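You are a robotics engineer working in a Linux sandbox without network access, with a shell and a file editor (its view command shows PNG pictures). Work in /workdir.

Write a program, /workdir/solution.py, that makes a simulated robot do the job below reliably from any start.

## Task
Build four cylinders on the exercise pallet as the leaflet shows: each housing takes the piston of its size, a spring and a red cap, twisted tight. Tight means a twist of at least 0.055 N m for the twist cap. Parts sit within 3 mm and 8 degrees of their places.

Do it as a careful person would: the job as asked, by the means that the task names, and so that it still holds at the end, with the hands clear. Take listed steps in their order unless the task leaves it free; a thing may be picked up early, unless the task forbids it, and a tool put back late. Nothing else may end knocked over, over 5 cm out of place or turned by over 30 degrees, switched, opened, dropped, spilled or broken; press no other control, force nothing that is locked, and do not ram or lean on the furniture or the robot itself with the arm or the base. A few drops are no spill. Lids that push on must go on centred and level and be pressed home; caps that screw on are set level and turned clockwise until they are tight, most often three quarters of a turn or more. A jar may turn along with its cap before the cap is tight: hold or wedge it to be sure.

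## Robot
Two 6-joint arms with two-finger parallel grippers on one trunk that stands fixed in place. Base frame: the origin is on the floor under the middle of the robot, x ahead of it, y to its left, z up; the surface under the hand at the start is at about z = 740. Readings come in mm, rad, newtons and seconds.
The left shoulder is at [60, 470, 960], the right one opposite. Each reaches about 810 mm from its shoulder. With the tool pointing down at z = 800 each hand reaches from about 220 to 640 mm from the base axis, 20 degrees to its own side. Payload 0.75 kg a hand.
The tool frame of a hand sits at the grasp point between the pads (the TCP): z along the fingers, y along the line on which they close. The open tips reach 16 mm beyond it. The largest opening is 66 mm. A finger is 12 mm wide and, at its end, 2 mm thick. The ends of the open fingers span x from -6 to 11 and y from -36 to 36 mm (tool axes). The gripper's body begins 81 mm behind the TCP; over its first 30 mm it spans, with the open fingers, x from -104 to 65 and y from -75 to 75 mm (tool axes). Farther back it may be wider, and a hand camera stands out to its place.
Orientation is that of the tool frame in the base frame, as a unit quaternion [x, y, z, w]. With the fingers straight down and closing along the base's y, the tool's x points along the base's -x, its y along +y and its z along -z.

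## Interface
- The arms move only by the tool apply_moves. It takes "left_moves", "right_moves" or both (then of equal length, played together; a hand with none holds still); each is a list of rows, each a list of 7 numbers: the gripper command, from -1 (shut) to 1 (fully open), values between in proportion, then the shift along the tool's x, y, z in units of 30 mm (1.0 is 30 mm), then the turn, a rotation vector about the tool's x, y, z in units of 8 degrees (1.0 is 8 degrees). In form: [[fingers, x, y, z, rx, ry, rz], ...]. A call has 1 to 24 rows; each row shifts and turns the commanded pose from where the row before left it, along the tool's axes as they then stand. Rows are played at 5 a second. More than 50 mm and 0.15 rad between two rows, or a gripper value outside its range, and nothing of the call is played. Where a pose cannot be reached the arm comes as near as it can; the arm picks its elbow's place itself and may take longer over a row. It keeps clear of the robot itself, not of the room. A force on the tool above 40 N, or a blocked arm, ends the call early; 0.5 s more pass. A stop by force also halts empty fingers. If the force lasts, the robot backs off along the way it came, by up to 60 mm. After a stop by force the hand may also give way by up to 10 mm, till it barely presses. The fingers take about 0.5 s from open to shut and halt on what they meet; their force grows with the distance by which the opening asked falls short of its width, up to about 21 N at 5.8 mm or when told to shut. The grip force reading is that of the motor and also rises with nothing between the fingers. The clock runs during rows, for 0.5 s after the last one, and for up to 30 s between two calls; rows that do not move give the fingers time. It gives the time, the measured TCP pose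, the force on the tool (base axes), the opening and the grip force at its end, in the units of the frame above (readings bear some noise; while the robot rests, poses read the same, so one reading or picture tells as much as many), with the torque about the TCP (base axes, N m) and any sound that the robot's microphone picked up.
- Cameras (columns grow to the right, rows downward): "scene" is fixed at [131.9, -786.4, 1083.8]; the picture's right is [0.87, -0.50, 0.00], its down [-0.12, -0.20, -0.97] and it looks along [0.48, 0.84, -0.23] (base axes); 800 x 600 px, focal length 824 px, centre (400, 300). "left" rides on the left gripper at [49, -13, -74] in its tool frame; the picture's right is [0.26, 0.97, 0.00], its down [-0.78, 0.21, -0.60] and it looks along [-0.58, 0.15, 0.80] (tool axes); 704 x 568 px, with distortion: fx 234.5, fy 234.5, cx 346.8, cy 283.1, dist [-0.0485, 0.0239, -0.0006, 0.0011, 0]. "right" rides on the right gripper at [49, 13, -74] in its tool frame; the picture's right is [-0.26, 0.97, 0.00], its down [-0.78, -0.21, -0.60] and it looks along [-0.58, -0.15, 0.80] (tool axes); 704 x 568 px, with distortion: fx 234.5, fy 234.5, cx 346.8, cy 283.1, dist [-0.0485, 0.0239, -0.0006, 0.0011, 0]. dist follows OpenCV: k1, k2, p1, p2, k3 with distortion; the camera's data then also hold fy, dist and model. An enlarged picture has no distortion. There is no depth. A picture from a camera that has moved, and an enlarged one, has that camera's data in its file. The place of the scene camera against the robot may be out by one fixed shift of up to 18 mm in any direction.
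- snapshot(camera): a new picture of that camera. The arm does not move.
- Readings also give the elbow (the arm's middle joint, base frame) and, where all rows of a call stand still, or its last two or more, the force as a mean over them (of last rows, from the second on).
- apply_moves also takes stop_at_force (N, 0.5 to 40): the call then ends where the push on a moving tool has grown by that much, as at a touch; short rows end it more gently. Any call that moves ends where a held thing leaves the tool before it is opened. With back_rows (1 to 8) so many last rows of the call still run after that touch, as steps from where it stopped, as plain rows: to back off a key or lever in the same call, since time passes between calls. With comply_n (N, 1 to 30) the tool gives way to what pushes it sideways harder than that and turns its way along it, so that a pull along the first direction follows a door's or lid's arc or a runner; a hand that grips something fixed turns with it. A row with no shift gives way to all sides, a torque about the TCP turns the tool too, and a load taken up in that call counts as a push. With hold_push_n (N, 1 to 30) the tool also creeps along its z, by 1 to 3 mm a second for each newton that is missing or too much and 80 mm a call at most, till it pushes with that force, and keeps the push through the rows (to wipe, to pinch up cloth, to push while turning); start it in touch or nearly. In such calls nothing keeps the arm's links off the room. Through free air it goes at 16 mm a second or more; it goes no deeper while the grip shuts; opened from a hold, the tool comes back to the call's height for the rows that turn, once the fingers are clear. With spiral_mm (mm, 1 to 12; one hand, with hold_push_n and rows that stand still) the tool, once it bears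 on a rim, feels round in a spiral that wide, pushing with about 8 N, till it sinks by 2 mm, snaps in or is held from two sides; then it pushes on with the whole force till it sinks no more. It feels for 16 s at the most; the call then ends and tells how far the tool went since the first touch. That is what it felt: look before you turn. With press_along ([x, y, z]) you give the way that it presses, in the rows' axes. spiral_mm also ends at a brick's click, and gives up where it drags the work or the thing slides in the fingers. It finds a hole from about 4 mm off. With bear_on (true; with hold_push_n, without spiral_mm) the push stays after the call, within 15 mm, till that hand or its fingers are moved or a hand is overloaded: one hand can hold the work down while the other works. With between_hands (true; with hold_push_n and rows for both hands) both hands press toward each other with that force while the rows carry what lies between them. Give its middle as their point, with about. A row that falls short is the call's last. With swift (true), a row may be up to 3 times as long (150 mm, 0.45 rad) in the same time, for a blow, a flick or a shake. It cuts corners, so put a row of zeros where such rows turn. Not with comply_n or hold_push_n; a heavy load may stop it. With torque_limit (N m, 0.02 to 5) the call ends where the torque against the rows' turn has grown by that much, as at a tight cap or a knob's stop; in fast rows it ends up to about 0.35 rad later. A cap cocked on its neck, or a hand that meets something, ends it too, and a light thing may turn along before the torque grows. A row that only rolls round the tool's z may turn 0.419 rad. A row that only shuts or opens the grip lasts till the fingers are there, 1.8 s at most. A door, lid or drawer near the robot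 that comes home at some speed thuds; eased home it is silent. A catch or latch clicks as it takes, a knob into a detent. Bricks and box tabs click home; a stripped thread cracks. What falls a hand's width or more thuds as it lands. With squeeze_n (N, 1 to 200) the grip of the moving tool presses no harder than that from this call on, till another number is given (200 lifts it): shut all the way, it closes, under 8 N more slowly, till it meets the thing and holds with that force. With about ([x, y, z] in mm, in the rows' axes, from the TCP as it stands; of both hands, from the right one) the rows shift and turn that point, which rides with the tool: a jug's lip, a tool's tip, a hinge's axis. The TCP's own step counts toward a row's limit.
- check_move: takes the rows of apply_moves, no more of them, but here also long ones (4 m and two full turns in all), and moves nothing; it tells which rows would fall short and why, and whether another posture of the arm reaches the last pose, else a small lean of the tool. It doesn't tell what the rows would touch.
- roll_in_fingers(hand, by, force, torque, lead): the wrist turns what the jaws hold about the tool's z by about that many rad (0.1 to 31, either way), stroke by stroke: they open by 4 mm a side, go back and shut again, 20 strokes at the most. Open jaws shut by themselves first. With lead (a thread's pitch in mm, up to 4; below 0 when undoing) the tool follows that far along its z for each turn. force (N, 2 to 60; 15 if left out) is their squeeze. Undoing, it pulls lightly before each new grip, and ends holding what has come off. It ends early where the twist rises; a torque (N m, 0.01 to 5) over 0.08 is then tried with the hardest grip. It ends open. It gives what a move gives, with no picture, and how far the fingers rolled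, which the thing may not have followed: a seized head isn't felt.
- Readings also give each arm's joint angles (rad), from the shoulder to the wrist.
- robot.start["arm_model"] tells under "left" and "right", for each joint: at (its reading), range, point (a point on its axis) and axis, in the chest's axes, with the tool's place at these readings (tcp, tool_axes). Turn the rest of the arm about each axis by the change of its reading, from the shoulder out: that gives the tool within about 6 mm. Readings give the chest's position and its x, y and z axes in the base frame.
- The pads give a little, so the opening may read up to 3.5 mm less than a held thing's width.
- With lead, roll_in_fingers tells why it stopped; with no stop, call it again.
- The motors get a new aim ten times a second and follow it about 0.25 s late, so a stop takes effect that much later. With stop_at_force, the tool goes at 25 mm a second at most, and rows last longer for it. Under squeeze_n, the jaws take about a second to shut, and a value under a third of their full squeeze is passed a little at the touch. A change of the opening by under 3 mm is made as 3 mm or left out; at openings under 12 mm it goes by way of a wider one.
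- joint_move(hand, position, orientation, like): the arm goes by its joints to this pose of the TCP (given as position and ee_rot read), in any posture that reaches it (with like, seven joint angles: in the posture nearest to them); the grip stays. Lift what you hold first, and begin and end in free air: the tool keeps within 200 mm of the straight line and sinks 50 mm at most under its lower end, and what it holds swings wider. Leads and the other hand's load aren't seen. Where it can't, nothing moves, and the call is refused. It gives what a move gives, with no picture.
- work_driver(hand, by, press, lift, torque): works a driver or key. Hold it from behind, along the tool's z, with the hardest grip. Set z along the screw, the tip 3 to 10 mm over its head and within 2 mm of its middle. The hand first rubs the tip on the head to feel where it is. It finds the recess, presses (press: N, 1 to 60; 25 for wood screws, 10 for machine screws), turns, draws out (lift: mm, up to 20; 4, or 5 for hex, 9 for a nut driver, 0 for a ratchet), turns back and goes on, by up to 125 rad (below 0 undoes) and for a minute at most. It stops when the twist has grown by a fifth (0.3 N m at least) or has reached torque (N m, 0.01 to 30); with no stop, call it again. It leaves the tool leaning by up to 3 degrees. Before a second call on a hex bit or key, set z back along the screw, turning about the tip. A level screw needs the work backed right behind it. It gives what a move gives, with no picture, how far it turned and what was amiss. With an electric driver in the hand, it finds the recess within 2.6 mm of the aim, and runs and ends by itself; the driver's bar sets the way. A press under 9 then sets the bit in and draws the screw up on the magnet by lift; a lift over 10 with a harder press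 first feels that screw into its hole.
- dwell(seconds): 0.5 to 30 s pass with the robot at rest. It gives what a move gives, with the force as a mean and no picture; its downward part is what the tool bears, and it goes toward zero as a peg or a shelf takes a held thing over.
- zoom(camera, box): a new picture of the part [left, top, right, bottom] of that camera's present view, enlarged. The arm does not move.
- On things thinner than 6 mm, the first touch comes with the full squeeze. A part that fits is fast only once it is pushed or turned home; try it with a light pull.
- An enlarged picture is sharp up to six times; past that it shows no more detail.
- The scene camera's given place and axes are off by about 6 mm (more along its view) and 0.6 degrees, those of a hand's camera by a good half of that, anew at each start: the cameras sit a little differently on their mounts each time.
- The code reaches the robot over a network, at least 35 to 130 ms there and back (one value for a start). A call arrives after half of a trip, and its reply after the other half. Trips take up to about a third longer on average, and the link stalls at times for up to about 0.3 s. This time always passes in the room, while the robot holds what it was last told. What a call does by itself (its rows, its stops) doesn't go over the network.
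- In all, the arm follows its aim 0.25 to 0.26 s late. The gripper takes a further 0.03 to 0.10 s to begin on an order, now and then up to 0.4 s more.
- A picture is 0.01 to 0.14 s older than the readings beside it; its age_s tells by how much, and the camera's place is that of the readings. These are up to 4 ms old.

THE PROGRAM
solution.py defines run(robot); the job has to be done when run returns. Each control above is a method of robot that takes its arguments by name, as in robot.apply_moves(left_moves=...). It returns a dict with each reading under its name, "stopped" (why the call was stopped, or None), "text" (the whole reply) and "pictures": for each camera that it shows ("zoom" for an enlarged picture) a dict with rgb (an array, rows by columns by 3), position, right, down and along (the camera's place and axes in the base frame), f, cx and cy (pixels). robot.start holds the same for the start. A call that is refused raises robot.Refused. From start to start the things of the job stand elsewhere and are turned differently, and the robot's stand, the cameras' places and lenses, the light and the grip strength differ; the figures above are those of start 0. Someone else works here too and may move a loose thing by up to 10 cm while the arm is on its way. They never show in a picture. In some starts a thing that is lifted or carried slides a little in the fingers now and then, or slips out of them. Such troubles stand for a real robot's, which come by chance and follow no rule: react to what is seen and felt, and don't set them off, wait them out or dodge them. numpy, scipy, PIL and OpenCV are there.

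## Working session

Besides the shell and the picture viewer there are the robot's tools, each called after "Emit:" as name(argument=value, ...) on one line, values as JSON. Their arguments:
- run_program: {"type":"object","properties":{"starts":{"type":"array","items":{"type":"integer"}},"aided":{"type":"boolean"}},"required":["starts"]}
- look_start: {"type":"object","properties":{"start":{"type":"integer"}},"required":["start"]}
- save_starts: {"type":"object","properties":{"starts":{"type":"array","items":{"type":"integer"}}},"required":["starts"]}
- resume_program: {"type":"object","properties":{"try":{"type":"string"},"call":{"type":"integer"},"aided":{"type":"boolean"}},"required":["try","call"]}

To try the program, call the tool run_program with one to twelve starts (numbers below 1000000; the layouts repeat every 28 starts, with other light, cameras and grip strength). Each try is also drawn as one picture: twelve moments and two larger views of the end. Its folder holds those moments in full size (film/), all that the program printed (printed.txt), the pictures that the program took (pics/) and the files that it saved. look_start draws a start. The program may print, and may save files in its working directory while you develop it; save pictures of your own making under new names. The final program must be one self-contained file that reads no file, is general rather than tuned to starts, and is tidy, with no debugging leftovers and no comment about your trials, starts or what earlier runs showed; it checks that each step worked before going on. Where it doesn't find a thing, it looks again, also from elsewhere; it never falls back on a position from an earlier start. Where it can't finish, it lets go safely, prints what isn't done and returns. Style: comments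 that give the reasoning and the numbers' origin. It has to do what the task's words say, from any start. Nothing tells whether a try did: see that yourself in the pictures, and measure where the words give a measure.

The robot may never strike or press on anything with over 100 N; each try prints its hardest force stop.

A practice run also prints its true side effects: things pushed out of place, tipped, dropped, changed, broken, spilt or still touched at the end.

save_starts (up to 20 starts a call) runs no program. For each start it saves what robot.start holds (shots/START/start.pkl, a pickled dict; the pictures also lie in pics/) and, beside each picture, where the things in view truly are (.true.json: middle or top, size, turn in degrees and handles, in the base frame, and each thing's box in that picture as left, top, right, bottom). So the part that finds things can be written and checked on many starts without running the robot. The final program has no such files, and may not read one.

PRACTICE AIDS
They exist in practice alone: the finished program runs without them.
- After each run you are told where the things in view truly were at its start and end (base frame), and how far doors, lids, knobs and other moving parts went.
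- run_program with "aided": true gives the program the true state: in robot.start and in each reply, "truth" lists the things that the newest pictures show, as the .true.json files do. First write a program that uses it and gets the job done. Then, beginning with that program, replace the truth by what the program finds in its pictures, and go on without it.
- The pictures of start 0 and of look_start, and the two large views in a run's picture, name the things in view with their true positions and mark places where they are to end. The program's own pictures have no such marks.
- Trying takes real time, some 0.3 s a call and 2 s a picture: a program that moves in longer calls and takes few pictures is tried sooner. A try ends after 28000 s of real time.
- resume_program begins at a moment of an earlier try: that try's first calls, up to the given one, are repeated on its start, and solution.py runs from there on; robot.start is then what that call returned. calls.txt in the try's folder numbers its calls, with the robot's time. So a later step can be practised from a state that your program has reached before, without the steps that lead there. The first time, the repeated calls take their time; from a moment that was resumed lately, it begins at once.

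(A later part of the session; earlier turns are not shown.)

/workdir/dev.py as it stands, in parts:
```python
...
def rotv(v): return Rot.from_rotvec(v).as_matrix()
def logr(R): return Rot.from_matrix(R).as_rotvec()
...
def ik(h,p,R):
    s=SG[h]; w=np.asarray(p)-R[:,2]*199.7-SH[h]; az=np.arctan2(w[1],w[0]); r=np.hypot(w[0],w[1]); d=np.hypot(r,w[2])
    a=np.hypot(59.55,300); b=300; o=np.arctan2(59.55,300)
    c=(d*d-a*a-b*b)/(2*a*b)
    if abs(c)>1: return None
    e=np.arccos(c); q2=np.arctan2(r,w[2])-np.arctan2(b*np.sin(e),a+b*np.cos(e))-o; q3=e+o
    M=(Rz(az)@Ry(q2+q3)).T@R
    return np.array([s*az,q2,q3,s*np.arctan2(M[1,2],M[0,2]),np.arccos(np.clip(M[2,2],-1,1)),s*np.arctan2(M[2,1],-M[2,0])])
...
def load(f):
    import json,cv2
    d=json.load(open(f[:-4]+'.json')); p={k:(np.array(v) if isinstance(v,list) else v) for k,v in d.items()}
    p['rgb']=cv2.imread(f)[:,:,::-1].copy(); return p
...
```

```bash
cd /workdir && python3 -c "import matplotlib; print(matplotlib.__version__)"; cat > t13.py <<'EOF'
from dev import *
d=pickle.load(open('runs/012_start0/ctl.pkl','rb'))
np.set_printoptions(precision=1,suppress=True,linewidth=200)
k=0
for tag,p,R,pr,Rr,q,t,F,T in d:
    qc=ik('left',p,R); qr=ik('left',pr,Rr)
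    if tag=='start': q0=qc; k+=1
    if k==2: print(tag,'%.1f'%t,'cmd',(qc-q0)*1e3,'q',(qr-q0)*1e3,'p',p,pr-p,'rv',logr(R)*1e3)
EOF
python3 t13.py | cut -c1-200 | head -150
```

```text
start 112.3 cmd [0. 0. 0. 0. 0. 0.] q [  2.5   4.5 -27.7  -2.9  19.5  -1.3] p [576.   1. 860.] [ 1.1 -2.9  6. ] rv [ 890.9 2304.8 -324.3]
j0 113.1 cmd [ 1. -0.  0. -0. -0.  0.] q [  3.1   3.5 -23.1  -3.6  15.9  -0.3] p [575.5   0.5 860. ] [ 1.1 -2.4  5.2] rv [ 892.1 2304.4 -324.7]
j0 113.8 cmd [ 2. -0.  0.  0. -0. -0.] q [  2.8   4.2 -24.3  -2.1  18.1  -1.4] p [575.1  -0.  860. ] [ 1.4 -1.8  4.9] rv [ 893.3 2304.1 -325.1]
j0 114.6 cmd [ 3. -0.  0.  0. -0. -0.] q [  2.6   4.1 -23.   -4.5  17.1   4.5] p [574.6  -0.5 860. ] [ 2.1 -0.9  4.6] rv [ 894.5 2303.7 -325.6]
j0 115.3 cmd [ 4. -0.  0.  0. -0.  0.] q [  2.4   4.  -21.1  -4.2  15.3   4.1] p [574.1  -1.1 860. ] [ 2.6 -0.1  4.1] rv [ 895.6 2303.3 -326. ]
j0 116.1 cmd [ 5. -0.  0.  0. -0. -0.] q [  5.    4.7 -16.   -8.1  14.4   9.8] p [573.6  -1.6 860. ] [1.4 0.1 1.6] rv [ 896.8 2302.9 -326.4]
j0 116.8 cmd [ 6. -0.  0.  0. -0. -0.] q [  5.5   4.9 -15.7  -8.6  13.9  10.6] p [573.2  -2.1 860. ] [1.6 0.4 1.4] rv [ 898.  2302.6 -326.8]
j0 117.6 cmd [ 7. -0.  0. -0. -0. -0.] q [  6.2   5.1 -15.3  -9.4  13.4  11.8] p [572.7  -2.6 860. ] [1.8 0.6 1.2] rv [ 899.2 2302.2 -327.3]
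j0 118.3 cmd [ 8. -0.  0.  0. -0.  0.] q [  8.4   5.9 -17.  -11.7  14.2  15.3] p [572.2  -3.1 860. ] [1.6 0.1 1.2] rv [ 900.4 2301.8 -327.7]
j0 119.1 cmd [ 9. -0.  0.  0. -0.  0.] q [  9.1   5.6 -15.1   2.1  12.6  -0.8] p [571.8  -3.6 860. ] [ 0.4 -0.9  0.8] rv [ 901.5 2301.4 -328.1]
j0 119.8 cmd [10. -0.  0.  0. -0.  0.] q [  9.3   5.3 -14.2   2.   12.   -0.6] p [571.3  -4.1 860. ] [ 0.8 -0.4  0.7] rv [ 902.7 2301.  -328.6]
j0 120.6 cmd [11. -0.  0.  0. -0.  0.] q [  9.3   5.6 -14.    2.   11.5  -0.6] p [570.8  -4.6 860. ] [1.3 0.1 0.5] rv [ 903.9 2300.7 -329. ]
j0 121.4 cmd [12. -0.  0.  0. -0.  0.] q [  8.9   6.2 -15.2   5.4  13.   -1. ] p [570.3  -5.2 860. ] [1.7 0.6 0.4] rv [ 905.1 2300.3 -329.4]
j0 122.1 cmd [13. -0.  0.  0. -0. -0.] q [ 10.4   5.5 -12.9  -1.4  10.    6.6] p [569.9  -5.7 860. ] [1.9 0.9 0.3] rv [ 906.3 2299.9 -329.8]
j0 123.0 cmd [14. -0.  0. -0. -0.  0.] q [ 12.5   6.2 -13.8   0.6   7.7   2.7] p [569.4  -6.2 860. ] [ 1.6 -0.2  0.5] rv [ 907.4 2299.5 -330.3]
j0 123.7 cmd [13. -0.  0.  0. -0.  0.] q [13.1  7.  -9.4 -2.5  7.6  3.2] p [569.9  -5.7 860. ] [ 0.3 -0.  -1.9] rv [ 906.3 2299.9 -329.8]
j0 124.5 cmd [12. -0.  0. -0. -0. -0.] q [12.8  7.2 -9.3 -0.   7.8 -2.6] p [570.3  -5.2 860. ] [-0.2 -0.5 -2.1] rv [ 905.1 2300.3 -329.4]
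j0 125.2 cmd [11. -0.  0. -0. -0.  0.] q [12.8  7.3 -9.3 -0.   7.6 -2.6] p [570.8  -4.6 860. ] [-0.7 -1.1 -2.2] rv [ 903.9 2300.7 -329. ]
j0 126.0 cmd [10. -0.  0. -0. -0.  0.] q [12.9  6.9 -7.9 -3.4  4.3  3.5] p [571.3  -4.1 860. ] [-0.8 -1.5 -2.1] rv [ 902.7 2301.  -328.6]
j0 126.7 cmd [ 9. -0.  0.  0. -0.  0.] q [10.7  6.  -5.8 -2.2  3.   2.6] p [571.8  -3.6 860. ] [-0.5 -0.9 -2.1] rv [ 901.5 2301.4 -328.1]
j0 127.5 cmd [ 8. -0.  0. -0. -0. -0.] q [10.7  6.1 -5.7 -3.6  3.1  6.1] p [572.2  -3.1 860. ] [-0.8 -1.2 -2.3] rv [ 900.4 2301.8 -327.7]
j0 128.2 cmd [ 7. -0.  0. -0. -0.  0.] q [10.5  5.9 -4.9 -3.5  2.5  5.9] p [572.7  -2.6 860. ] [-1.3 -1.6 -2.4] rv [ 899.2 2302.2 -327.3]
j0 129.0 cmd [ 6. -0.  0. -0. -0. -0.] q [ 7.7  7.8 -8.4 -2.3  5.   0.4] p [573.2  -2.1 860. ] [-0.4 -0.9 -2.6] rv [ 898.  2302.6 -326.8]
j0 129.8 cmd [ 5. -0.  0.  0. -0. -0.] q [ 7.2  8.  -8.4 -1.7  4.9 -0.4] p [573.6  -1.6 860. ] [-0.6 -1.2 -2.7] rv [ 896.8 2302.9 -326.4]
j0 130.5 cmd [ 4. -0.  0. -0. -0.  0.] q [ 6.7  7.5 -7.  -1.2  4.  -1.3] p [574.1  -1.1 860. ] [-1.  -1.4 -2.8] rv [ 895.6 2303.3 -326. ]
j0 131.3 cmd [ 3. -0.  0. -0. -0.  0.] q [ 6.2  7.7 -7.  -0.7  3.8 -2.1] p [574.6  -0.5 860. ] [-1.3 -1.8 -2.9] rv [ 894.5 2303.7 -325.6]
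j0 132.0 cmd [ 2. -0.  0.  0. -0. -0.] q [ 4.2  7.3 -6.   1.5  3.2 -5.4] p [575.1  -0.  860. ] [-1.1 -1.4 -3. ] rv [ 893.3 2304.1 -325.1]
j0 132.8 cmd [ 1. -0.  0. -0. -0.  0.] q [ 3.7  6.7 -4.1  1.4  1.1  0.9] p [575.5   0.5 860. ] [-1.3 -1.6 -3.1] rv [ 892.1 2304.4 -324.7]
j0 133.5 cmd [ 0. -0.  0. -0. -0.  0.] q [ 3.4  7.6 -6.2  2.9  4.1 -0.4] p [576.   1. 860.] [-1.8 -2.  -3.2] rv [ 890.9 2304.8 -324.3]
j1 134.4 cmd [ 0.  3.  0. -0. -0.  0.] q [ 1.7  7.4 -3.   2.6  4.2 -1.1] p [575.8   1.2 857.9] [-1.3 -0.8 -2.3] rv [ 892.  2307.6 -323.1]
j1 135.2 cmd [-0.  6.  0.  0. -0.  0.] q [ 1.8  8.4 -7.4  0.6 10.   0.2] p [575.5   1.4 855.8] [-0.9 -0.9  0.2] rv [ 893.1 2310.3 -322. ]
j1 135.9 cmd [-0.  9.  0. -0. -0.  0.] q [ 2.2  6.1 -2.3 -1.8  2.9  1.3] p [575.3   1.6 853.7] [-0.6 -1.2  2.6] rv [ 894.1 2313.1 -320.9]
j1 136.7 cmd [ 0. 12.  0. -0. -0.  0.] q [ 2.2  8.2 -5.3 -4.8  4.6  3.1] p [575.1   1.8 851.6] [ 0.  -1.3  4.3] rv [ 895.2 2315.8 -319.7]
j1 137.4 cmd [ 0. 15.  0. -0. -0.  0.] q [ 1.7 11.8 -5.2 -2.   2.9 -1. ] p [574.8   2.1 849.6] [ 0.2 -1.5  4. ] rv [ 896.2 2318.6 -318.6]
j1 138.2 cmd [-0. 18.  0. -0. -0. -0.] q [ 1.5 19.6 -4.  -1.   7.9 -1.5] p [574.6   2.3 847.5] [-1.  -0.4 -0.5] rv [ 897.3 2321.3 -317.5]
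j1 138.9 cmd [ 0. 21.  0. -0. -0.  0.] q [ 1.5 19.6 -4.  -1.   7.9 -1.5] p [574.3   2.5 845.4] [-0.7 -0.6  1.6] rv [ 898.4 2324.  -316.3]
j1 139.7 cmd [ 0. 24.  0. -0. -0.  0.] q [ 1.9 24.1 -6.8  3.8  9.  -4. ] p [574.1   2.7 843.3] [-1.1 -1.4  1.6] rv [ 899.4 2326.8 -315.2]
j1 140.4 cmd [ 0. 27.  0. -0. -0.  0.] q [ 1.8 24.5 -5.7  4.   7.6 -4.2] p [573.8   3.  841.2] [-0.8 -1.6  3.2] rv [ 900.5 2329.5 -314. ]
j1 141.2 cmd [ 0. 30.  0. -0. -0.  0.] q [ 1.1 28.5 -4.5 -4.9  3.6  7.2] p [573.5   3.2 839.1] [ 0.4 -0.6  2.5] rv [ 901.5 2332.3 -312.9]
j1 141.9 cmd [-0. 33.  0. -0. -0. -0.] q [ 1.5 28.6 -4.3 -9.4  2.2 10.3] p [573.3   3.5 837. ] [ 0.9 -0.8  4.6] rv [ 902.6 2335.  -311.8]
j1 142.7 cmd [ 0. 36.  0. -0. -0.  0.] q [  0.9  39.7 -10.6  -8.3  13.5   6.5] p [573.    3.7 835. ] [0.2 0.3 0.1] rv [ 903.7 2337.8 -310.6]
j1 143.4 cmd [ 0. 39.  0. -0. -0.  0.] q [  1.2  38.9  -8.3 -11.1  10.7  11.3] p [572.7   4.  832.9] [0.6 0.1 2.2] rv [ 904.7 2340.5 -309.5]
j1 144.2 cmd [ 0. 42.  0. -0. -0.  0.] q [  1.4  37.   -0.5 -11.3  -2.4  10.2] p [572.4   4.2 830.8] [ 1.1 -0.5  4. ] rv [ 905.8 2343.3 -308.3]
j1 145.0 cmd [ 0. 45.  0. -0. -0.  0.] q [ 1.9 40.5 -4.  -5.8  4.9 10.8] p [572.1   4.5 828.7] [ 0.2 -1.   4.2] rv [ 906.8 2346.  -307.1]
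j1 145.7 cmd [-0. 48.  0. -0. -0. -0.] q [ 1.  43.6 -3.3 -0.7  2.2  6.8] p [571.9   4.8 826.7] [ 0.3 -1.2  4.1] rv [ 907.9 2348.7 -306. ]
j1 146.5 cmd [ 0. 51.  0. -0. -0.  0.] q [ 1.3 50.  -1.   2.   7.3 -4.4] p [571.6   5.  824.6] [-1.4 -0.3  0.2] rv [ 909.  2351.5 -304.8]
j1 147.2 cmd [-0. 54.  0. -0. -0.  0.] q [ 0.5 50.7 -2.2  5.   9.7 -9. ] p [571.3   5.3 822.5] [-1.1 -0.3  2. ] rv [ 910.  2354.2 -303.7]
j1 148.0 cmd [ 0. 57.  0. -0. -0.  0.] q [ 0.8 52.4 -1.2  4.3  1.1 -8.3] p [570.9   5.6 820.4] [-0.1 -1.3  3.6] rv [ 911.1 2357.  -302.5]
j1 148.9 cmd [ 0. 60.  0. -0. -0.  0.] q [ 0.6 55.4 -0.2  0.4  1.2  0.6] p [570.6   5.9 818.4] [ 0.1 -0.7  3.1] rv [ 912.1 2359.7 -301.3]
j1 149.7 cmd [ 0. 57.  0. -0. -0.  0.] q [ 0.6 58.7  0.2 -7.   5.8  8.6] p [570.9   5.6 820.4] [-0.6  1.1 -1.9] rv [ 911.1 2357.  -302.5]
j1 150.4 cmd [ 0. 54.  0. -0. -0.  0.] q [ 0.9 60.7 -8.7 -7.2 12.7  9. ] p [571.3   5.3 822.5] [-0.5  0.7 -2.6] rv [ 910.  2354.2 -303.7]
j1 151.2 cmd [-0. 51.  0.  0. -0. -0.] q [ 0.8 60.1 -9.7 -7.2  7.7  8.2] p [571.6   5.  824.6] [ 0.1  0.3 -3.3] rv [ 909.  2351.5 -304.8]
j1 151.9 cmd [-0. 48.  0. -0. -0. -0.] q [ 0.8 60.3 -9.7 -7.2  7.6  8.2] p [571.9   4.8 826.7] [-0.2  0.5 -5.5] rv [ 907.9 2348.7 -306. ]
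j1 152.7 cmd [ 0. 45.  0. -0. -0. -0.] q [  0.7  60.5 -10.4  -5.9   9.9   7.2] p [572.1   4.5 828.7] [-0.6  0.9 -7.6] rv [ 906.8 2346.  -307.1]
j1 153.4 cmd [ 0. 42.  0. -0. -0.  0.] q [  0.7  60.5 -10.4  -5.9   9.9   7.2] p [572.4   4.2 830.8] [-0.9  1.2 -9.7] rv [ 905.8 2343.3 -308.3]
j1 154.2 cmd [ 0. 39.  0. -0. -0.  0.] q [ 0.8 59.5 -8.2 -6.   8.6  7.4] p [572.7   4.  832.9] [ -1.4   1.5 -11.9] rv [ 904.7 2340.5 -309.5]
j1 154.9 cmd [ 0. 36.  0. -0. -0.  0.] q [  0.7  60.  -10.5  -5.9  10.5   7.2] p [573.    3.7 835. ] [ -1.5   1.7 -13.6] rv [ 903.7 2337.8 -310.6]
j1 155.7 cmd [-0. 33.  0. -0. -0. -0.] q [ 0.8 59.1 -8.3 -6.   9.2  7.4] p [573.3   3.5 837. ] [ -2.    2.  -15.7] rv [ 902.6 2335.  -311.8]
j1 156.4 cmd [ 0. 30.  0. -0. -0.  0.] q [  0.2  58.8 -11.   -5.4  12.1   6.4] p [573.5   3.2 839.1] [ -1.8   2.4 -16.9] rv [ 901.5 2332.3 -312.9]
j1 157.2 cmd [ 0. 27.  0. -0. -0. -0.] q [  1.3  60.  -13.5 -11.9  10.6  11.5] p [573.8   3.  841.2] [ -1.6   2.1 -18.6] rv [ 900.5 2329.5 -314. ]
j1 158.0 cmd [ 0. 24.  0. -0. -0. -0.] q [  1.4  58.8 -11.4 -12.    9.7  11.7] p [574.1   2.7 843.3] [ -2.1   2.5 -20.6] rv [ 899.4 2326.8 -315.2]
j1 158.7 cmd [ 0. 21.  0. -0. -0.  0.] q [  0.8  57.6 -10.8   6.3  11.2  -6.8] p [574.3   2.5 845.4] [ -3.6   1.6 -22.3] rv [ 898.4 2324.  -316.3]
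j1 159.5 cmd [-0. 18.  0. -0. -0. -0.] q [  0.8  54.  -10.    5.5  11.6  -7. ] p [574.6   2.3 847.5] [ -3.7   1.7 -22.3] rv [ 897.3 2321.3 -317.5]
j1 160.2 cmd [ 0. 15.  0. -0. -0. -0.] q [  0.9  50.5 -10.5 -12.5  10.3  12.6] p [574.8   2.1 849.6] [ -1.9   2.9 -21.6] rv [ 896.2 2318.6 -318.6]
j1 161.0 cmd [ 0. 12.  0. -0. -0. -0.] q [  0.6  49.1 -11.  -10.    9.1  10.1] p [575.1   1.8 851.6] [ -1.9   2.8 -22.3] rv [ 895.2 2315.8 -319.7]
j1 161.7 cmd [ 0.  9.  0. -0. -0. -0.] q [  1.3  47.8 -14.  -10.7  18.5   9.9] p [575.3   1.6 853.7] [ -2.8   3.1 -23.4] rv [ 894.1 2313.1 -320.9]
j1 162.5 cmd [-0.  6.  0. -0. -0. -0.] q [  1.2  43.8 -12.7   2.7  14.4  -5.7] p [575.5   1.4 855.8] [ -3.4   1.6 -22.8] rv [ 893.1 2310.3 -322. ]
j1 163.2 cmd [ 0.  3.  0. -0. -0. -0.] q [  1.1  41.6 -12.5   2.1  14.   -6.2] p [575.8   1.2 857.9] [ -3.4   1.7 -23.4] rv [ 892.  2307.6 -323.1]
j1 164.1 cmd [ 0.  0.  0. -0. -0.  0.] q [  1.5  34.5 -13.8  -2.5   8.5   8.8] p [576.   1. 860.] [ -1.9   0.7 -19.3] rv [ 890.9 2304.8 -324.3]
j2 164.8 cmd [ 0.  0.  2. -0. -0.  0.] q [ 0.8 32.4 -7.8 -1.4  9.   5.5] p [575.7   1.3 859.2] [ -2.3   1.5 -19.6] rv [ 891.6 2306.7 -323.5]
j2 165.6 cmd [-0.  0.  4. -0. -0. -0.] q [ 1.1 31.  -3.3 -2.8  4.1  6.6] p [575.3   1.6 858.3] [ -2.    1.3 -19. ] rv [ 892.3 2308.5 -322.8]
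j2 166.4 cmd [-0.  0.  6. -0. -0. -0.] q [ 1.  29.7  1.3 -2.8  0.8  6.6] p [575.    1.9 857.5] [ -2.    1.3 -18.8] rv [ 893.1 2310.3 -322. ]
j2 167.1 cmd [ 0. -0.  8. -0. -0. -0.] q [ 0.7 29.8  0.4 -1.2  3.3  5.2] p [574.6   2.2 856.7] [ -1.7   1.2 -18. ] rv [ 893.8 2312.1 -321.3]
j2 167.9 cmd [-0. -0. 10. -0. -0. -0.] q [ 0.9 28.6  7.  -2.5  2.8  7. ] p [574.3   2.5 855.8] [ -2.4   1.8 -18.9] rv [ 894.5 2314.  -320.5]
j2 168.6 cmd [ 0. -0. 12. -0. -0. -0.] q [ 0.9 28.5  6.9 -2.5  3.   7. ] p [574.    2.9 855. ] [ -2.1   1.4 -18. ] rv [ 895.2 2315.8 -319.7]
j2 169.4 cmd [-0. -0. 14. -0. -0. -0.] q [ 0.5 28.3  6.  -1.   5.7  5.7] p [573.6   3.2 854.2] [ -1.8   1.3 -17.1] rv [ 895.9 2317.6 -319. ]
j2 170.1 cmd [ 0. -0. 16. -0. -0. -0.] q [ 0.7 27.   8.8 -2.4  2.6  6.8] p [573.3   3.5 853.3] [ -1.5   1.  -16. ] rv [ 896.6 2319.5 -318.2]
j2 170.9 cmd [ 0. -0. 18. -0. -0. -0.] q [ 0.5 27.  13.6 -1.   4.6  4.5] p [572.9   3.8 852.5] [ -2.2   1.7 -17.4] rv [ 897.3 2321.3 -317.5]
j2 171.6 cmd [ 0. -0. 20. -0. -0. -0.] q [ 0.8 25.6 16.3 -2.4  1.5  5.6] p [572.6   4.1 851.7] [ -1.9   1.4 -16.4] rv [ 898.  2323.1 -316.7]
j2 172.4 cmd [ 0. -0. 22. -0. -0. -0.] q [ 0.8 25.3 16.2 -2.4  1.9  5.6] p [572.2   4.4 850.8] [ -1.5   1.1 -15.3] rv [ 898.7 2325.  -316. ]
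j2 173.1 cmd [ 0. -0. 24. -0. -0. -0.] q [ 0.8 25.2 16.1 -2.4  2.1  5.6] p [571.9   4.7 850. ] [ -1.2   0.8 -14.4] rv [ 899.4 2326.8 -315.2]
j2 174.0 cmd [ 0. -0. 26. -0. -0.  0.] q [ 1.  25.5 21.6 -3.4  0.4  6.5] p [571.5   5.1 849.2] [ -1.7   1.1 -15.9] rv [ 900.1 2328.6 -314.4]
j2 174.7 cmd [ 0. -0. 28. -0. -0.  0.] q [ 1.  25.7 19.9 -2.6  4.3  6.7] p [571.2   5.4 848.4] [ -1.6   0.9 -15. ] rv [ 900.8 2330.5 -313.7]
j2 175.5 cmd [ 0. -0. 30. -0. -0. -0.] q [ 1.  25.6 19.8 -2.6  4.5  6.7] p [570.8   5.7 847.5] [ -1.2   0.6 -14. ] rv [ 901.5 2332.3 -312.9]
j2 176.2 cmd [ 0. -0. 32. -0. -0. -0.] q [ 1.1 24.2 23.4 -3.7  7.2  8.3] p [570.5   6.  846.7] [ -1.7   1.1 -14. ] rv [ 902.3 2334.1 -312.1]
j2 177.0 cmd [-0. -0. 34. -0. -0. -0.] q [ 1.  23.5 24.  -3.6  7.3  8.1] p [570.1   6.4 845.9] [ -1.3   0.8 -13. ] rv [ 903.  2335.9 -311.4]
j2 177.8 cmd [ 0. -0. 36. -0. -0.  0.] q [ 0.8 22.7 34.  -2.2 -0.1  7. ] p [569.8   6.7 845.1] [ -1.9   1.3 -14.8] rv [ 903.7 2337.8 -310.6]
j2 178.5 cmd [ 0. -0. 38. -0. -0.  0.] q [ 1.1 22.  38.8 -4.4 -1.8  8.7] p [569.4   7.  844.2] [ -2.1   1.6 -15.2] rv [ 904.4 2339.6 -309.8]
j2 179.3 cmd [ 0. -0. 40. -0. -0. -0.] q [ 1.2 21.4 44.  -4.5 -6.3  8.9] p [569.    7.3 843.4] [ -2.1   1.6 -15.5] rv [ 905.1 2341.4 -309.1]
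j2 180.0 cmd [ 0. -0. 38. -0. -0. -0.] q [ 1.  21.4 43.2 -4.4 -5.6  8.7] p [569.4   7.  844.2] [ -2.4   1.9 -16.1] rv [ 904.4 2339.6 -309.8]
j2 180.8 cmd [ 0. -0. 36. -0. -0. -0.] q [ 0.6 20.7 44.1 -1.7 -3.8  4.5] p [569.8   6.7 845.1] [ -3.1   2.5 -17.1] rv [ 903.7 2337.8 -310.6]
j2 181.5 cmd [ 0. -0. 34. -0. -0.  0.] q [ 0.6 20.9 42.6 -1.7 -2.6  4.5] p [570.1   6.4 845.9] [ -3.3   2.7 -17.6] rv [ 903.  2335.9 -311.4]
j2 182.3 cmd [ 0. -0. 32. -0. -0. -0.] q [ 0.9 22.4 33.9 -3.1  9.5  6.5] p [570.5   6.  846.7] [ -3.7   3.  -17.3] rv [ 902.3 2334.1 -312.1]
j2 183.0 cmd [ 0. -0. 30. -0. -0. -0.] q [ 1.3 20.6 33.5 -6.6  5.8  8.2] p [570.8   5.7 847.5] [ -3.2   2.8 -16.3] rv [ 901.5 2332.3 -312.9]
j2 183.8 cmd [ 0. -0. 28. -0. -0. -0.] q [ 1.3 20.2 33.3 -6.5  6.4  8.2] p [571.2   5.4 848.4] [ -3.6   3.1 -16.9] rv [ 900.8 2330.5 -313.7]
j2 184.5 cmd [ 0. -0. 26. -0. -0. -0.] q [ 1.2 20.  25.3 -9.5  8.7  9.2] p [571.5   5.1 849.2] [ -2.4   2.6 -14.6] rv [ 900.1 2328.6 -314.4]
j2 185.3 cmd [ 0. -0. 24. -0. -0. -0.] q [ 0.9 20.8 22.7 -8.2 10.8  6. ] p [571.9   4.7 850. ] [ -2.6   2.9 -15.1] rv [ 899.4 2326.8 -315.2]
j2 186.1 cmd [-0. -0. 22. -0. -0. -0.] q [ 0.6 19.3 26.9 -1.1 -1.1  4.7] p [572.2   4.4 850.8] [ -2.6   2.  -15.2] rv [ 898.7 2325.  -316. ]
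j2 186.8 cmd [ 0. -0. 20. -0. -0.  0.] q [ 1.  18.3 29.  -2.7 -3.9  6.1] p [572.6   4.1 851.7] [ -3.    2.2 -15.9] rv [ 898.  2323.1 -316.7]
j2 187.6 cmd [-0. -0. 18. -0. -0. -0.] q [ 0.9 18.7 26.8 -1.4 -0.3  5.1] p [572.9   3.8 852.5] [ -3.4   2.5 -16.5] rv [ 897.3 2321.3 -317.5]
j2 188.3 cmd [-0. -0. 16. -0. -0. -0.] q [ 0.8 20.  19.4 -3.1  8.2  6.1] p [573.3   3.5 853.3] [ -3.4   2.8 -16.2] rv [ 896.6 2319.5 -318.2]
j2 189.1 cmd [-0. -0. 14. -0. -0. -0.] q [ 0.8 18.9 20.5 -4.3  6.4  6.8] p [573.6   3.2 854.2] [ -3.5   3.1 -16.6] rv [ 895.9 2317.6 -319. ]
j2 189.8 cmd [-0. -0. 12. -0. -0. -0.] q [ 1.7 16.9 23.2 -9.4  4.7 10.7] p [574.    2.9 855. ] [ -4.    3.5 -16.9] rv [ 895.2 2315.8 -319.7]
j2 190.6 cmd [-0. -0. 10.  0. -0. -0.] q [ 1.1 18.  12.5 -7.7  9.3  8.3] p [574.3   2.5 855.8] [ -2.9   2.9 -14.7] rv [ 894.5 2314.  -320.5]
j2 191.4 cmd [-0. -0.  8. -0. -0. -0.] q [ 1.1 18.   4.8 -6.9 14.5  9.8] p [574.6   2.2 856.7] [ -2.5   2.4 -13. ] rv [ 893.8 2312.1 -321.3]
j2 192.1 cmd [-0. -0.  6.  0. -0. -0.] q [ 0.8 18.3  4.5 -9.4  6.4  7.6] p [575.    1.9 857.5] [ -1.6   2.2 -12.9] rv [ 893.1 2310.3 -322. ]
j2 192.9 cmd [-0. -0.  4.  0. -0. -0.] q [  1.1  17.    7.2 -10.9   3.3   8.7] p [575.3   1.6 858.3] [ -1.9   2.5 -13.5] rv [ 892.3 2308.5 -322.8]
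j2 193.6 cmd [ 0. -0.  2. -0. -0. -0.] q [  1.3  17.1   3.9 -11.1   6.5   9.1] p [575.7   1.3 859.2] [ -2.2   2.5 -13.5] rv [ 891.6 2306.7 -323.5]
j2 194.4 cmd [ 0. -0.  0. -0. -0.  0.] q [  1.6  17.   -1.5 -11.3  12.    9.5] p [576.   1. 860.] [ -2.3   2.4 -12.7] rv [ 890.9 2304.8 -324.3]
j3 195.1 cmd [ 0. -0.  0.  2. -0.  0.] q [ 0.8 16.7 -1.8  0.4 11.   5.6] p [575.8   0.8 860. ] [ -2.5   1.8 -12.3] rv [ 889.7 2305.7 -326.3]
j3 195.9 cmd [ 0. -0.  0.  4. -0. -0.] q [ 0.9 17.2 -3.3  0.4 12.2  5.7] p [575.7   0.7 860. ] [ -2.3   1.8 -12.1] rv [ 888.4 2306.6 -328.4]
j3 196.6 cmd [ 0. -0.  0.  6. -0. -0.] q [ 0.5 15.8  0.8  2.6  7.   3.9] p [575.5   0.5 860. ] [ -2.1   2.  -12.2] rv [ 887.2 2307.4 -330.5]
j3 197.4 cmd [ 0. -0.  0.  8. -0. -0.] q [ 0.5 15.7  0.7  2.6  7.2  3.9] p [575.4   0.3 860. ] [ -2.    2.2 -12.1] rv [ 885.9 2308.3 -332.6]
j3 198.2 cmd [ 0. -0.  0. 10. -0.  0.] q [ 0.5 15.4  0.5  2.6  7.6  3.9] p [575.2   0.1 860. ] [ -1.8   2.4 -11.9] rv [ 884.7 2309.2 -334.6]
j3 198.9 cmd [ 0. -0.  0. 12. -0. -0.] q [ 0.9 15.4 -0.4  8.6  6.6  5.5] p [575.1  -0.  860. ] [ -2.1   1.5 -11.4] rv [ 883.4 2310.  -336.7]
j3 199.7 cmd [ 0. -0.  0. 14. -0. -0.] q [ 0.8 14.8  0.4  9.1  5.8  4.4] p [574.9  -0.2 860. ] [ -1.9   1.7 -11.2] rv [ 882.1 2310.9 -338.8]
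j3 200.4 cmd [ 0. -0.  0. 16. -0. -0.] q [ 0.7 14.9 -0.5  9.2  6.6  4.2] p [574.7  -0.4 860. ] [ -1.6   1.9 -11. ] rv [ 880.9 2311.7 -340.9]
j3 201.2 cmd [ 0. -0.  0. 18. -0. -0.] q [ 0.9 14.8 -0.  15.1  4.9  0.8] p [574.6  -0.6 860. ] [ -1.9   1.4 -10.9] rv [ 879.6 2312.6 -343. ]
j3 201.9 cmd [ 0. -0.  0. 20. -0. -0.] q [ 1.5 13.5  0.6 18.2  8.9  2.4] p [574.4  -0.7 860. ] [ -2.7   1.3 -10.7] rv [ 878.4 2313.5 -345. ]
j3 202.7 cmd [ 0. -0.  0. 22. -0. -0.] q [ 1.5 13.5  0.6 18.2  8.9  2.4] p [574.3  -0.9 860. ] [ -2.6   1.5 -10.7] rv [ 877.1 2314.3 -347.1]
j3 203.4 cmd [ 0. -0.  0. 24. -0. -0.] q [ 1.4 13.   1.1 18.3  8.7  2.1] p [574.1  -1.1 860. ] [ -2.4   1.8 -10.6] rv [ 875.8 2315.2 -349.2]
j3 204.2 cmd [ 0. -0.  0. 22. -0. -0.] q [ 1.4 12.9  1.1 18.3  9.   2.2] p [574.3  -0.9 860. ] [ -2.6   1.6 -10.5] rv [ 877.1 2314.3 -347.1]
j3 204.9 cmd [ 0. -0.  0. 20. -0. -0.] q [ 1.5 13.  -0.1 19.1 10.2 -0.2] p [574.4  -0.7 860. ] [ -2.8   1.2 -10.3] rv [ 878.4 2313.5 -345. ]
j3 205.7 cmd [ 0. -0.  0. 18. -0. -0.] q [ 0.8 14.4 -3.2 19.9 11.9 -1.3] p [574.6  -0.6 860. ] [ -2.5   1.2 -10.2] rv [ 879.6 2312.6 -343. ]
j3 206.4 cmd [ 0. -0.  0. 16. -0. -0.] q [ 0.8 14.2 -3.3 19.8 12.3 -1.3] p [574.7  -0.4 860. ] [ -2.6   1.  -10. ] rv [ 880.9 2311.7 -340.9]
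j3 207.2 cmd [ 0. -0.  0. 14. -0. -0.] q [ 0.5 13.  -0.7 11.5  9.2 -1.3] p [574.9  -0.2 860. ] [-2.   1.7 -9.9] rv [ 882.1 2310.9 -338.8]
j3 207.9 cmd [ 0. -0.  0. 12. -0. -0.] q [ 0.5 12.8 -0.7 11.5  9.4 -1.3] p [575.1  -0.  860. ] [-2.2  1.5 -9.8] rv [ 883.4 2310.  -336.7]
j3 208.7 cmd [ 0. -0.  0. 10. -0. -0.] q [ 0.9 11.1  3.5  9.4  4.4  1.5] p [575.2   0.1 860. ] [-2.3  1.4 -9.7] rv [ 884.7 2309.2 -334.6]
j3 209.4 cmd [ 0. -0.  0.  8. -0. -0.] q [ 0.9 11.5  1.9  9.3  5.5  1.6] p [575.4   0.3 860. ] [-2.4  1.1 -9.5] rv [ 885.9 2308.3 -332.6]
j3 210.3 cmd [ 0. -0.  0.  6. -0. -0.] q [ 1.2 11.5  1.8  7.9  3.9  2.7] p [575.5   0.5 860. ] [-2.3  0.7 -9.2] rv [ 887.2 2307.4 -330.5]
j3 211.0 cmd [ 0. -0.  0.  4. -0. -0.] q [ 1.1 12.6 -1.3  1.1  8.3  2.7] p [575.7   0.7 860. ] [-2.   1.2 -9.3] rv [ 888.4 2306.6 -328.4]
j3 211.8 cmd [ 0. -0.  0.  2. -0. -0.] q [ 0.7 13.  -2.5  2.5  9.4 -0.4] p [575.8   0.8 860. ] [-2.   1.1 -9.2] rv [ 889.7 2305.7 -326.3]
j3 212.5 cmd [ 0. -0.  0. -0. -0. -0.] q [ 0.7 12.9 -2.6  2.5  9.6 -0.4] p [576.   1. 860.] [-2.2  0.9 -9.1] rv [ 890.9 2304.8 -324.3]
j4 213.3 cmd [ 0. -0.  0. -0.  2. -0.] q [ 0.7 12.7 -2.7  2.5  9.8 -0.4] p [575.8   1.2 859.7] [-2.   0.7 -8.7] rv [ 891.6 2306.7 -323.5]
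j4 214.0 cmd [ 0. -0.  0. -0.  4. -0.] q [ 0.7 12.6 -2.8  2.5 10.1 -0.4] p [575.5   1.4 859.5] [-1.7  0.5 -8.4] rv [ 892.3 2308.5 -322.8]
j4 214.8 cmd [ 0. -0.  0. -0.  6. -0.] q [ 0.7 12.5 -2.8  2.5 10.3 -0.4] p [575.3   1.6 859.2] [-1.5  0.3 -8. ] rv [ 893.1 2310.3 -322. ]
j4 215.5 cmd [ 0. -0.  0. -0.  8. -0.] q [ 1.5 11.4  1.1 -2.4  7.8  5.3] p [575.1   1.8 859. ] [-1.6  0.4 -8.4] rv [ 893.8 2312.1 -321.3]
j4 216.3 cmd [ 0. -0.  0. -0. 10. -0.] q [ 1.5 11.4  4.9 -1.2  5.8  4.5] p [574.9   2.  858.7] [-1.9  0.5 -9.4] rv [ 894.5 2314.  -320.5]
j4 217.1 cmd [ 0. -0.  0. -0. 12. -0.] q [ 0.1 10.9  4.2 -2.4 22.2 -0.6] p [574.6   2.2 858.5] [ -2.6   2.7 -10.6] rv [ 895.2 2315.8 -319.7]
j4 217.8 cmd [ 0. -0.  0. -0. 14. -0.] q [  1.5   9.6   4.2 -10.   20.4   7.3] p [574.4   2.4 858.2] [-2.1  2.2 -9.2] rv [ 895.9 2317.6 -319. ]
j4 218.6 cmd [ 0. -0.  0. -0. 16. -0.] q [  1.6   9.7   3.4 -10.1  21.2   7.5] p [574.2   2.7 858. ] [-1.9  1.8 -8.8] rv [ 896.6 2319.5 -318.2]
j4 219.3 cmd [ 0. -0.  0. -0. 18. -0.] q [  1.5   9.8   2.5 -10.   22.    7.3] p [573.9   2.9 857.7] [-1.5  1.6 -8.3] rv [ 897.3 2321.3 -317.5]
j4 220.1 cmd [ 0. -0.  0. -0. 20. -0.] q [ 0.9  9.1  3.5 -6.4 21.   4.5] p [573.7   3.1 857.5] [-1.3  1.4 -7.9] rv [ 898.  2323.1 -316.7]
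j4 220.8 cmd [ 0. -0.  0. -0. 22. -0.] q [ 1.2  9.7  2.5 -8.5 23.8  6.1] p [573.5   3.3 857.2] [-1.3  1.4 -8. ] rv [ 898.7 2325.  -316. ]
j4 221.6 cmd [ 0. -0.  0. -0. 24. -0.] q [ 1.4  8.4  9.  -8.8 18.6  6.5] p [573.3   3.5 857. ] [-1.6  1.5 -8.9] rv [ 899.4 2326.8 -315.2]
j4 222.3 cmd [ 0. -0.  0. -0. 22. -0.] q [ 0.6  9.   7.3 -3.8 20.8  2.7] p [573.5   3.3 857.2] [-1.8  1.7 -9.1] rv [ 898.7 2325.  -316. ]
j4 223.1 cmd [ 0. -0.  0. -0. 20. -0.] q [ 0.6  9.   7.3 -3.8 20.8  2.7] p [573.7   3.1 857.5] [-2.   1.9 -9.4] rv [ 898.  2323.1 -316.7]
j4 223.8 cmd [ 0. -0.  0. -0. 18. -0.] q [ 0.6  9.   7.3 -3.8 20.8  2.7] p [573.9   2.9 857.7] [-2.2  2.1 -9.6] rv [ 897.3 2321.3 -317.5]
j4 224.6 cmd [ 0. -0.  0. -0. 16. -0.] q [ 0.3  8.3  8.2 -2.6 20.8 -0.2] p [574.2   2.7 858. ] [-2.6  2.4 -9.8] rv [ 896.6 2319.5 -318.2]
j4 225.3 cmd [ 0. -0.  0. -0. 14. -0.] q [ 0.8  8.6 -1.5 -6.3 26.4  4.3] p [574.4   2.4 858.2] [-1.7  1.9 -6.9] rv [ 895.9 2317.6 -319. ]Traceback (most recent call last):
  File "<string>", line 1, in <module>
    import matplotlib; print(matplotlib.__version__)
    ^^^^^^^^^^^^^^^^^
ModuleNotFoundError: No module named 'matplotlib'
Exception ignored on flushing sys.stdout:
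BrokenPipeError: [Errno 32] Broken pipe
```

```bash
cd /workdir && cat > t13.py <<'EOF'
from dev import *
d=pickle.load(open('runs/012_start0/ctl.pkl','rb'))
np.set_printoptions(precision=1,suppress=True,linewidth=200)
k=0
def rnd(mode,p,R):
    if mode=='none': return p,R
    pp=np.round(p)
    if mode=='pos': return pp,R
    r=Rot.from_matrix(R)
    if mode=='rv': return pp,rotv(np.round(r.as_rotvec(),2))
    if mode=='q2': return pp,Rot.from_quat(np.round(r.as_quat(),2)).as_matrix()
    if mode=='q3': return pp,Rot.from_quat(np.round(r.as_quat(),3)).as_matrix()
    if mode=='M': return pp,Rot.from_matrix(np.round(R,2)).as_matrix()
    return pp,Rot.from_euler(mode,np.round(r.as_euler(mode),2)).as_matrix()
for mode in ('none','pos','rv','q2','q3','M','xyz','XYZ','ZYZ','zyx'):
    e=np.array([(ik('left',*rnd(mode,p,R))-ik('left',pr,Rr))*1e3 for tag,p,R,pr,Rr,q,t,F,T in d if tag[0]=='j'])
    print(mode,e.std(0),np.percentile(e,2,axis=0),np.percentile(e,98,axis=0))
for tag,p,R,pr,Rr,q,t,F,T in d:
    qc=ik('left',p,R); qr=ik('left',pr,Rr)
    if tag=='start': q0=qc; k+=1; print(q0)
    if k==2 and tag in('rand','wait'): print(tag,'cmd',(qc-q0)*1e3,'cmd-q',(qc-qr)*1e3,pr-p,logr(R.T@Rr)*1e3,F)
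EOF
python3 t13.py | cut -c1-200 | head -46
```

```text
none [ 0.9 11.5  6.5  6.3  5.1  5.1] [ -2.7 -34.9 -11.3 -12.5 -14.4 -10.7] [ 1.5 12.3 15.4 11.1  6.2  8.8]
pos [ 1.  11.5  6.8  6.3  5.2  5.2] [ -2.5 -34.6 -11.8 -12.5 -14.6 -11.2] [ 1.5 12.2 17.3 11.   6.4  9.1]
rv [ 1.3 11.6  8.4  7.7  7.4  6.7] [ -3.4 -34.5 -14.3 -14.2 -20.2 -16.6] [ 2.  12.6 21.3 15.4  8.7 10.5]
q2 [ 2.1 12.  10.6 11.  11.5 10.5] [ -4.1 -36.  -17.1 -19.9 -29.1 -19.3] [ 3.9 13.  25.8 21.1 16.1 21.3]
q3 [ 1.  11.5  6.9  6.4  5.3  5.4] [ -2.6 -34.5 -11.9 -12.3 -14.2 -11. ] [ 1.5 11.8 17.7 11.5  7.1  9.2]
M [ 1.1 11.7  7.4  6.7  6.2  6.1] [ -3.  -33.6 -14.9 -13.2 -15.3 -11.8] [ 1.8 12.5 16.  11.9 10.5 10.1]
xyz [ 1.3 11.6  7.9  8.4  7.3  8.3] [ -3.3 -33.4 -15.1 -10.9 -18.7 -21.2] [ 1.7 12.4 20.3 19.4 10.4  8.6]
XYZ [ 1.5 11.6  7.8  7.9  7.3  7.4] [ -3.5 -35.3 -15.9 -15.5 -16.8 -16.1] [ 2.5 12.6 17.8 14.7 11.4 12.9]
ZYZ [ 1.1 11.5  8.2  7.3  8.   6.3] [ -2.8 -34.  -14.2 -12.5 -21.3 -15.8] [ 1.7 12.5 22.9 14.1 11.2  7.5]
zyx [ 1.5 11.6  7.8  7.9  7.3  7.4] [ -3.5 -35.3 -15.9 -15.5 -16.8 -16.1] [ 2.5 12.6 17.8 14.7 11.4 12.9]
[ 0.8  0.7  1.1 -0.   1.1 -0. ]
[0.7 0.9 0.9 0.  0.6 0. ]
rand cmd [ -1.4   1.7 -10.2  -5.1  -0.1 -14.9] cmd-q [ -1.9  -4.8   4.5  -1.3 -13.9  -2.2] [-2.2 -0.  -3.2] [ 2.2 14.1 -1.8] [-7.1, 6.8, -0.4]
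wait cmd [ -1.4   1.7 -10.2  -5.1  -0.1 -14.9] cmd-q [ -1.8  -5.    5.4  -1.4 -14.5  -2. ] [-2.1 -0.  -3.1] [ 2.2 14.1 -1.8] [-3.4, 3.0, 0.4]
rand cmd [  1.5  -2.1 -14.2 -24.    5.1  -3. ] cmd-q [  1.   -9.6   5.5 -12.8 -12.8  10.1] [-1.7  0.6 -6. ] [ 7.1 16.8 -0.9] [-6.6, 4.7, -1.1]
wait cmd [  1.5  -2.1 -14.2 -24.    5.1  -3. ] cmd-q [  1.2  -9.7   6.5 -12.9 -13.6  10.4] [-1.6  0.6 -5.8] [ 7.1 16.8 -0.9] [-3.0, 2.6, -0.7]
rand cmd [ -2.7  -4.7  21.8  -0.5   0.9 -14.9] cmd-q [ -3.7  -9.6   0.8  11.1  -4.7 -10.7] [-2.   0.2 -6.9] [-4.1 13.5  1.3] [6.7, -5.7, -1.6]
wait cmd [ -2.7  -4.7  21.8  -0.5   0.9 -14.9] cmd-q [-3.2 -9.1 -0.8  6.6 -3.2 -5.5] [-2.2  0.1 -7. ] [-1.7 13.   2.4] [4.2, -4.1, -0.6]
rand cmd [ 8.2 18.3 12.8  0.5  9.2  3.7] cmd-q [ -0.1  13.5 -10.8   6.5   1.9  -8.1] [-0.1  1.   5.1] [-3.7 -4.6 -2.8] [-4.0, 4.6, 0.7]
wait cmd [ 8.2 18.3 12.8  0.5  9.2  3.7] cmd-q [-0.4 12.1 -7.9  4.6 -1.6 -5.3] [-0.4  0.7  4.9] [-2.5 -2.6 -1.3] [-4.4, 4.7, 0.7]
rand cmd [  3.1  -3.  -17.7  10.3 -19.3  -2.4] cmd-q [ -3.4 -10.4   1.6   3.1 -16.2  -4.2] [-3.6  0.5 -8.8] [ 0.4 25.   0.8] [-0.6, 1.2, 0.2]
wait cmd [  3.1  -3.  -17.7  10.3 -19.3  -2.4] cmd-q [ -3.9 -11.2   4.7   6.  -16.5  -8.5] [-3.2  0.1 -8.1] [-0.9 23.  -0.7] [0.0, 0.4, -0.5]
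rand cmd [ -1.  -20.9   7.4  -2.   -4.4   5.2] cmd-q [ -3.2 -24.1   2.   -0.7  -2.   -0.5] [ -3.2  -0.2 -16.2] [ 2.4 24.1  1.4] [11.4, -9.1, -2.4]
wait cmd [ -1.  -20.9   7.4  -2.   -4.4   5.2] cmd-q [ -3.3 -23.5   1.9   1.3  -5.   -1.8] [ -3.4   0.2 -16.2] [ 1.3 26.6  1.8] [10.4, -9.4, -2.5]
rand cmd [ -2.4  27.8   4.2  -4.7 -19.4 -13.1] cmd-q [ -4.1  15.5   1.8  -0.3 -14.2  -4.8] [-1.9 -2.1  9.7] [ 2.6 -3.2 -2. ] [0.7, -1.3, 1.9]
wait cmd [ -2.4  27.8   4.2  -4.7 -19.4 -13.1] cmd-q [ -4.1  13.3  -1.4  -1.4 -10.5  -4.1] [-2.3 -1.9  7.3] [ 3.3 -1.4 -2.2] [-0.8, 1.0, 2.2]
rand cmd [  5.4  -1.   -3.4  16.4 -12.8  -5.9] cmd-q [  2.4 -15.3  -9.1   5.8  -3.7   0.8] [ -1.5   4.6 -15. ] [-5.  28.2  3.5] [5.5, -6.2, -2.6]
wait cmd [  5.4  -1.   -3.4  16.4 -12.8  -5.9] cmd-q [  1.6 -15.1  -8.7   7.8  -4.1  -3.3] [ -1.7   4.3 -14.7] [-5.6 27.9  1.8] [5.4, -5.3, -1.9]
rand cmd [ -2.4  11.7  -8.   -6.1 -16.1   7.3] cmd-q [ -4.1  -1.9 -12.7  -2.7  -9.    2.7] [-5.4  0.7 -7.8] [ 4.1 23.7  3.7] [-3.6, 3.3, -1.1]
wait cmd [ -2.4  11.7  -8.   -6.1 -16.1   7.3] cmd-q [ -2.2  -1.3 -13.   -6.6  -7.    7. ] [-4.6  1.1 -7.2] [ 5.2 21.2  3.3] [-3.2, 2.7, -1.0]
rand cmd [  4.   -9.5   2.  -12.9  -4.7  13.8] cmd-q [  2.1 -23.1  -2.3  -2.5  -2.5   1.3] [ -1.6   3.1 -17.3] [-0.  27.9 -2.2] [8.9, -6.4, -3.0]
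wait cmd [  4.   -9.5   2.  -12.9  -4.7  13.8] cmd-q [  1.4 -22.6  -2.2  -1.7  -3.1   0.1] [ -1.9   2.8 -17. ] [-0.  27.9 -2.2] [7.3, -6.0, -3.7]
rand cmd [ 0.7 46.2 -9.4  5.8 -2.   5.7] cmd-q [-1.3 12.9 -8.5  6.7 -9.3 -4.2] [-1.5  1.2  4.3] [-3.2  4.9  2.3] [-5.8, 5.6, 1.1]
wait cmd [ 0.7 46.2 -9.4  5.8 -2.   5.7] cmd-q [-1.6 12.2 -8.9  7.  -8.3 -4.6] [-1.6  1.1  3.8] [-3.2  4.9  2.3] [-4.3, 4.1, 2.0]
rand cmd [ -0.  -11.2 -10.4  30.7  -0.8 -20.2] cmd-q [ -2.6 -30.   -3.4   9.9  -8.4 -10.6] [ -4.2   2.9 -23.5] [-4.2 41.9 -1.1] [1.9, -1.2, -3.3]
wait cmd [ -0.  -11.2 -10.4  30.7  -0.8 -20.2] cmd-q [ -2.8 -25.9  -9.2  11.8  -2.6 -11.1] [ -4.1   3.  -22.3] [-5.3 37.8  0.1] [2.6, -2.8, -3.9]
rand cmd [-3.2 13.6 -6.  13.6 10.  -1.5] cmd-q [-3.4 -2.2  0.1  0.3 -8.   3.1] [-2.7 -0.7 -2.5] [ 1.9 10.2  6. ] [-4.1, 4.0, -1.4]
wait cmd [-3.2 13.6 -6.  13.6 10.  -1.5] cmd-q [-2.8 -2.5  1.  -0.3 -8.7  4.1] [-2.4 -0.5 -2.4] [ 1.9 10.2  6. ] [-4.9, 4.7, -1.0]
rand cmd [ -2.4 -20.1  -8.4 -14.7  12.   15.9] cmd-q [ -2.5 -28.   -1.7  -5.9 -11.5   7.5] [ -5.2   1.5 -21.7] [ 4.9 41.3  4.9] [0.4, -1.2, -4.4]
wait cmd [ -2.4 -20.1  -8.4 -14.7  12.   15.9] cmd-q [ -1.7 -28.8   1.8  -6.7 -14.3   8.7] [ -4.7   1.6 -21.1] [ 4.9 41.3  4.9] [1.1, -1.0, -3.5]
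rand cmd [ -6.3 -23.6 -21.2  -9.6 -31.1 -11.4] cmd-q [ -3.5 -25.7  -4.4   3.7 -10.7  -1.8] [ -4.8   1.5 -21.5] [ 1.  40.8  4. ] [6.4, -6.2, -2.4]
wait cmd [ -6.3 -23.6 -21.2  -9.6 -31.1 -11.4] cmd-q [ -1.7 -23.3  -5.5  -3.5  -9.    4.4] [ -4.3   1.7 -20. ] [ 3.8 37.7  2.8] [4.9, -5.2, -2.7]
rand cmd [ 6.5 -6.9 10.3 -4.9 17.6  2. ] cmd-q [ 0.3 -6.7  6.9  3.4  0.9  0. ] [ 1.2 -0.3 -1.7] [-2.2 -1.   2.5] [3.0, -3.9, 0.1]
wait cmd [ 6.5 -6.9 10.3 -4.9 17.6  2. ] cmd-q [ 0.5 -6.9  6.4 -2.   0.2  5.4] [ 0.7 -0.5 -2.1] [0.9 0.3 3.4] [3.5, -4.2, 0.0]
rand cmd [ -1.9  51.   -3.9 -12.2   2.   -0.4] cmd-q [ -4.   -1.3   8.5   4.6 -19.1  -8.9] [-2.3 -0.8  0.3] [-0.5 11.8 -2. ] [-9.0, 8.4, 1.3]
wait cmd [ -1.9  51.   -3.9 -12.2   2.   -0.4] cmd-q [ -3.1  -1.2   8.    5.  -16.8  -8.2] [-1.7 -0.5  0.4] [-1.2 10.  -1.8] [-8.5, 7.4, 1.6]<sys>:0: UserWarning: Gimbal lock detected. Setting third angle to zero since it is not possible to uniquely determine all angles.
```

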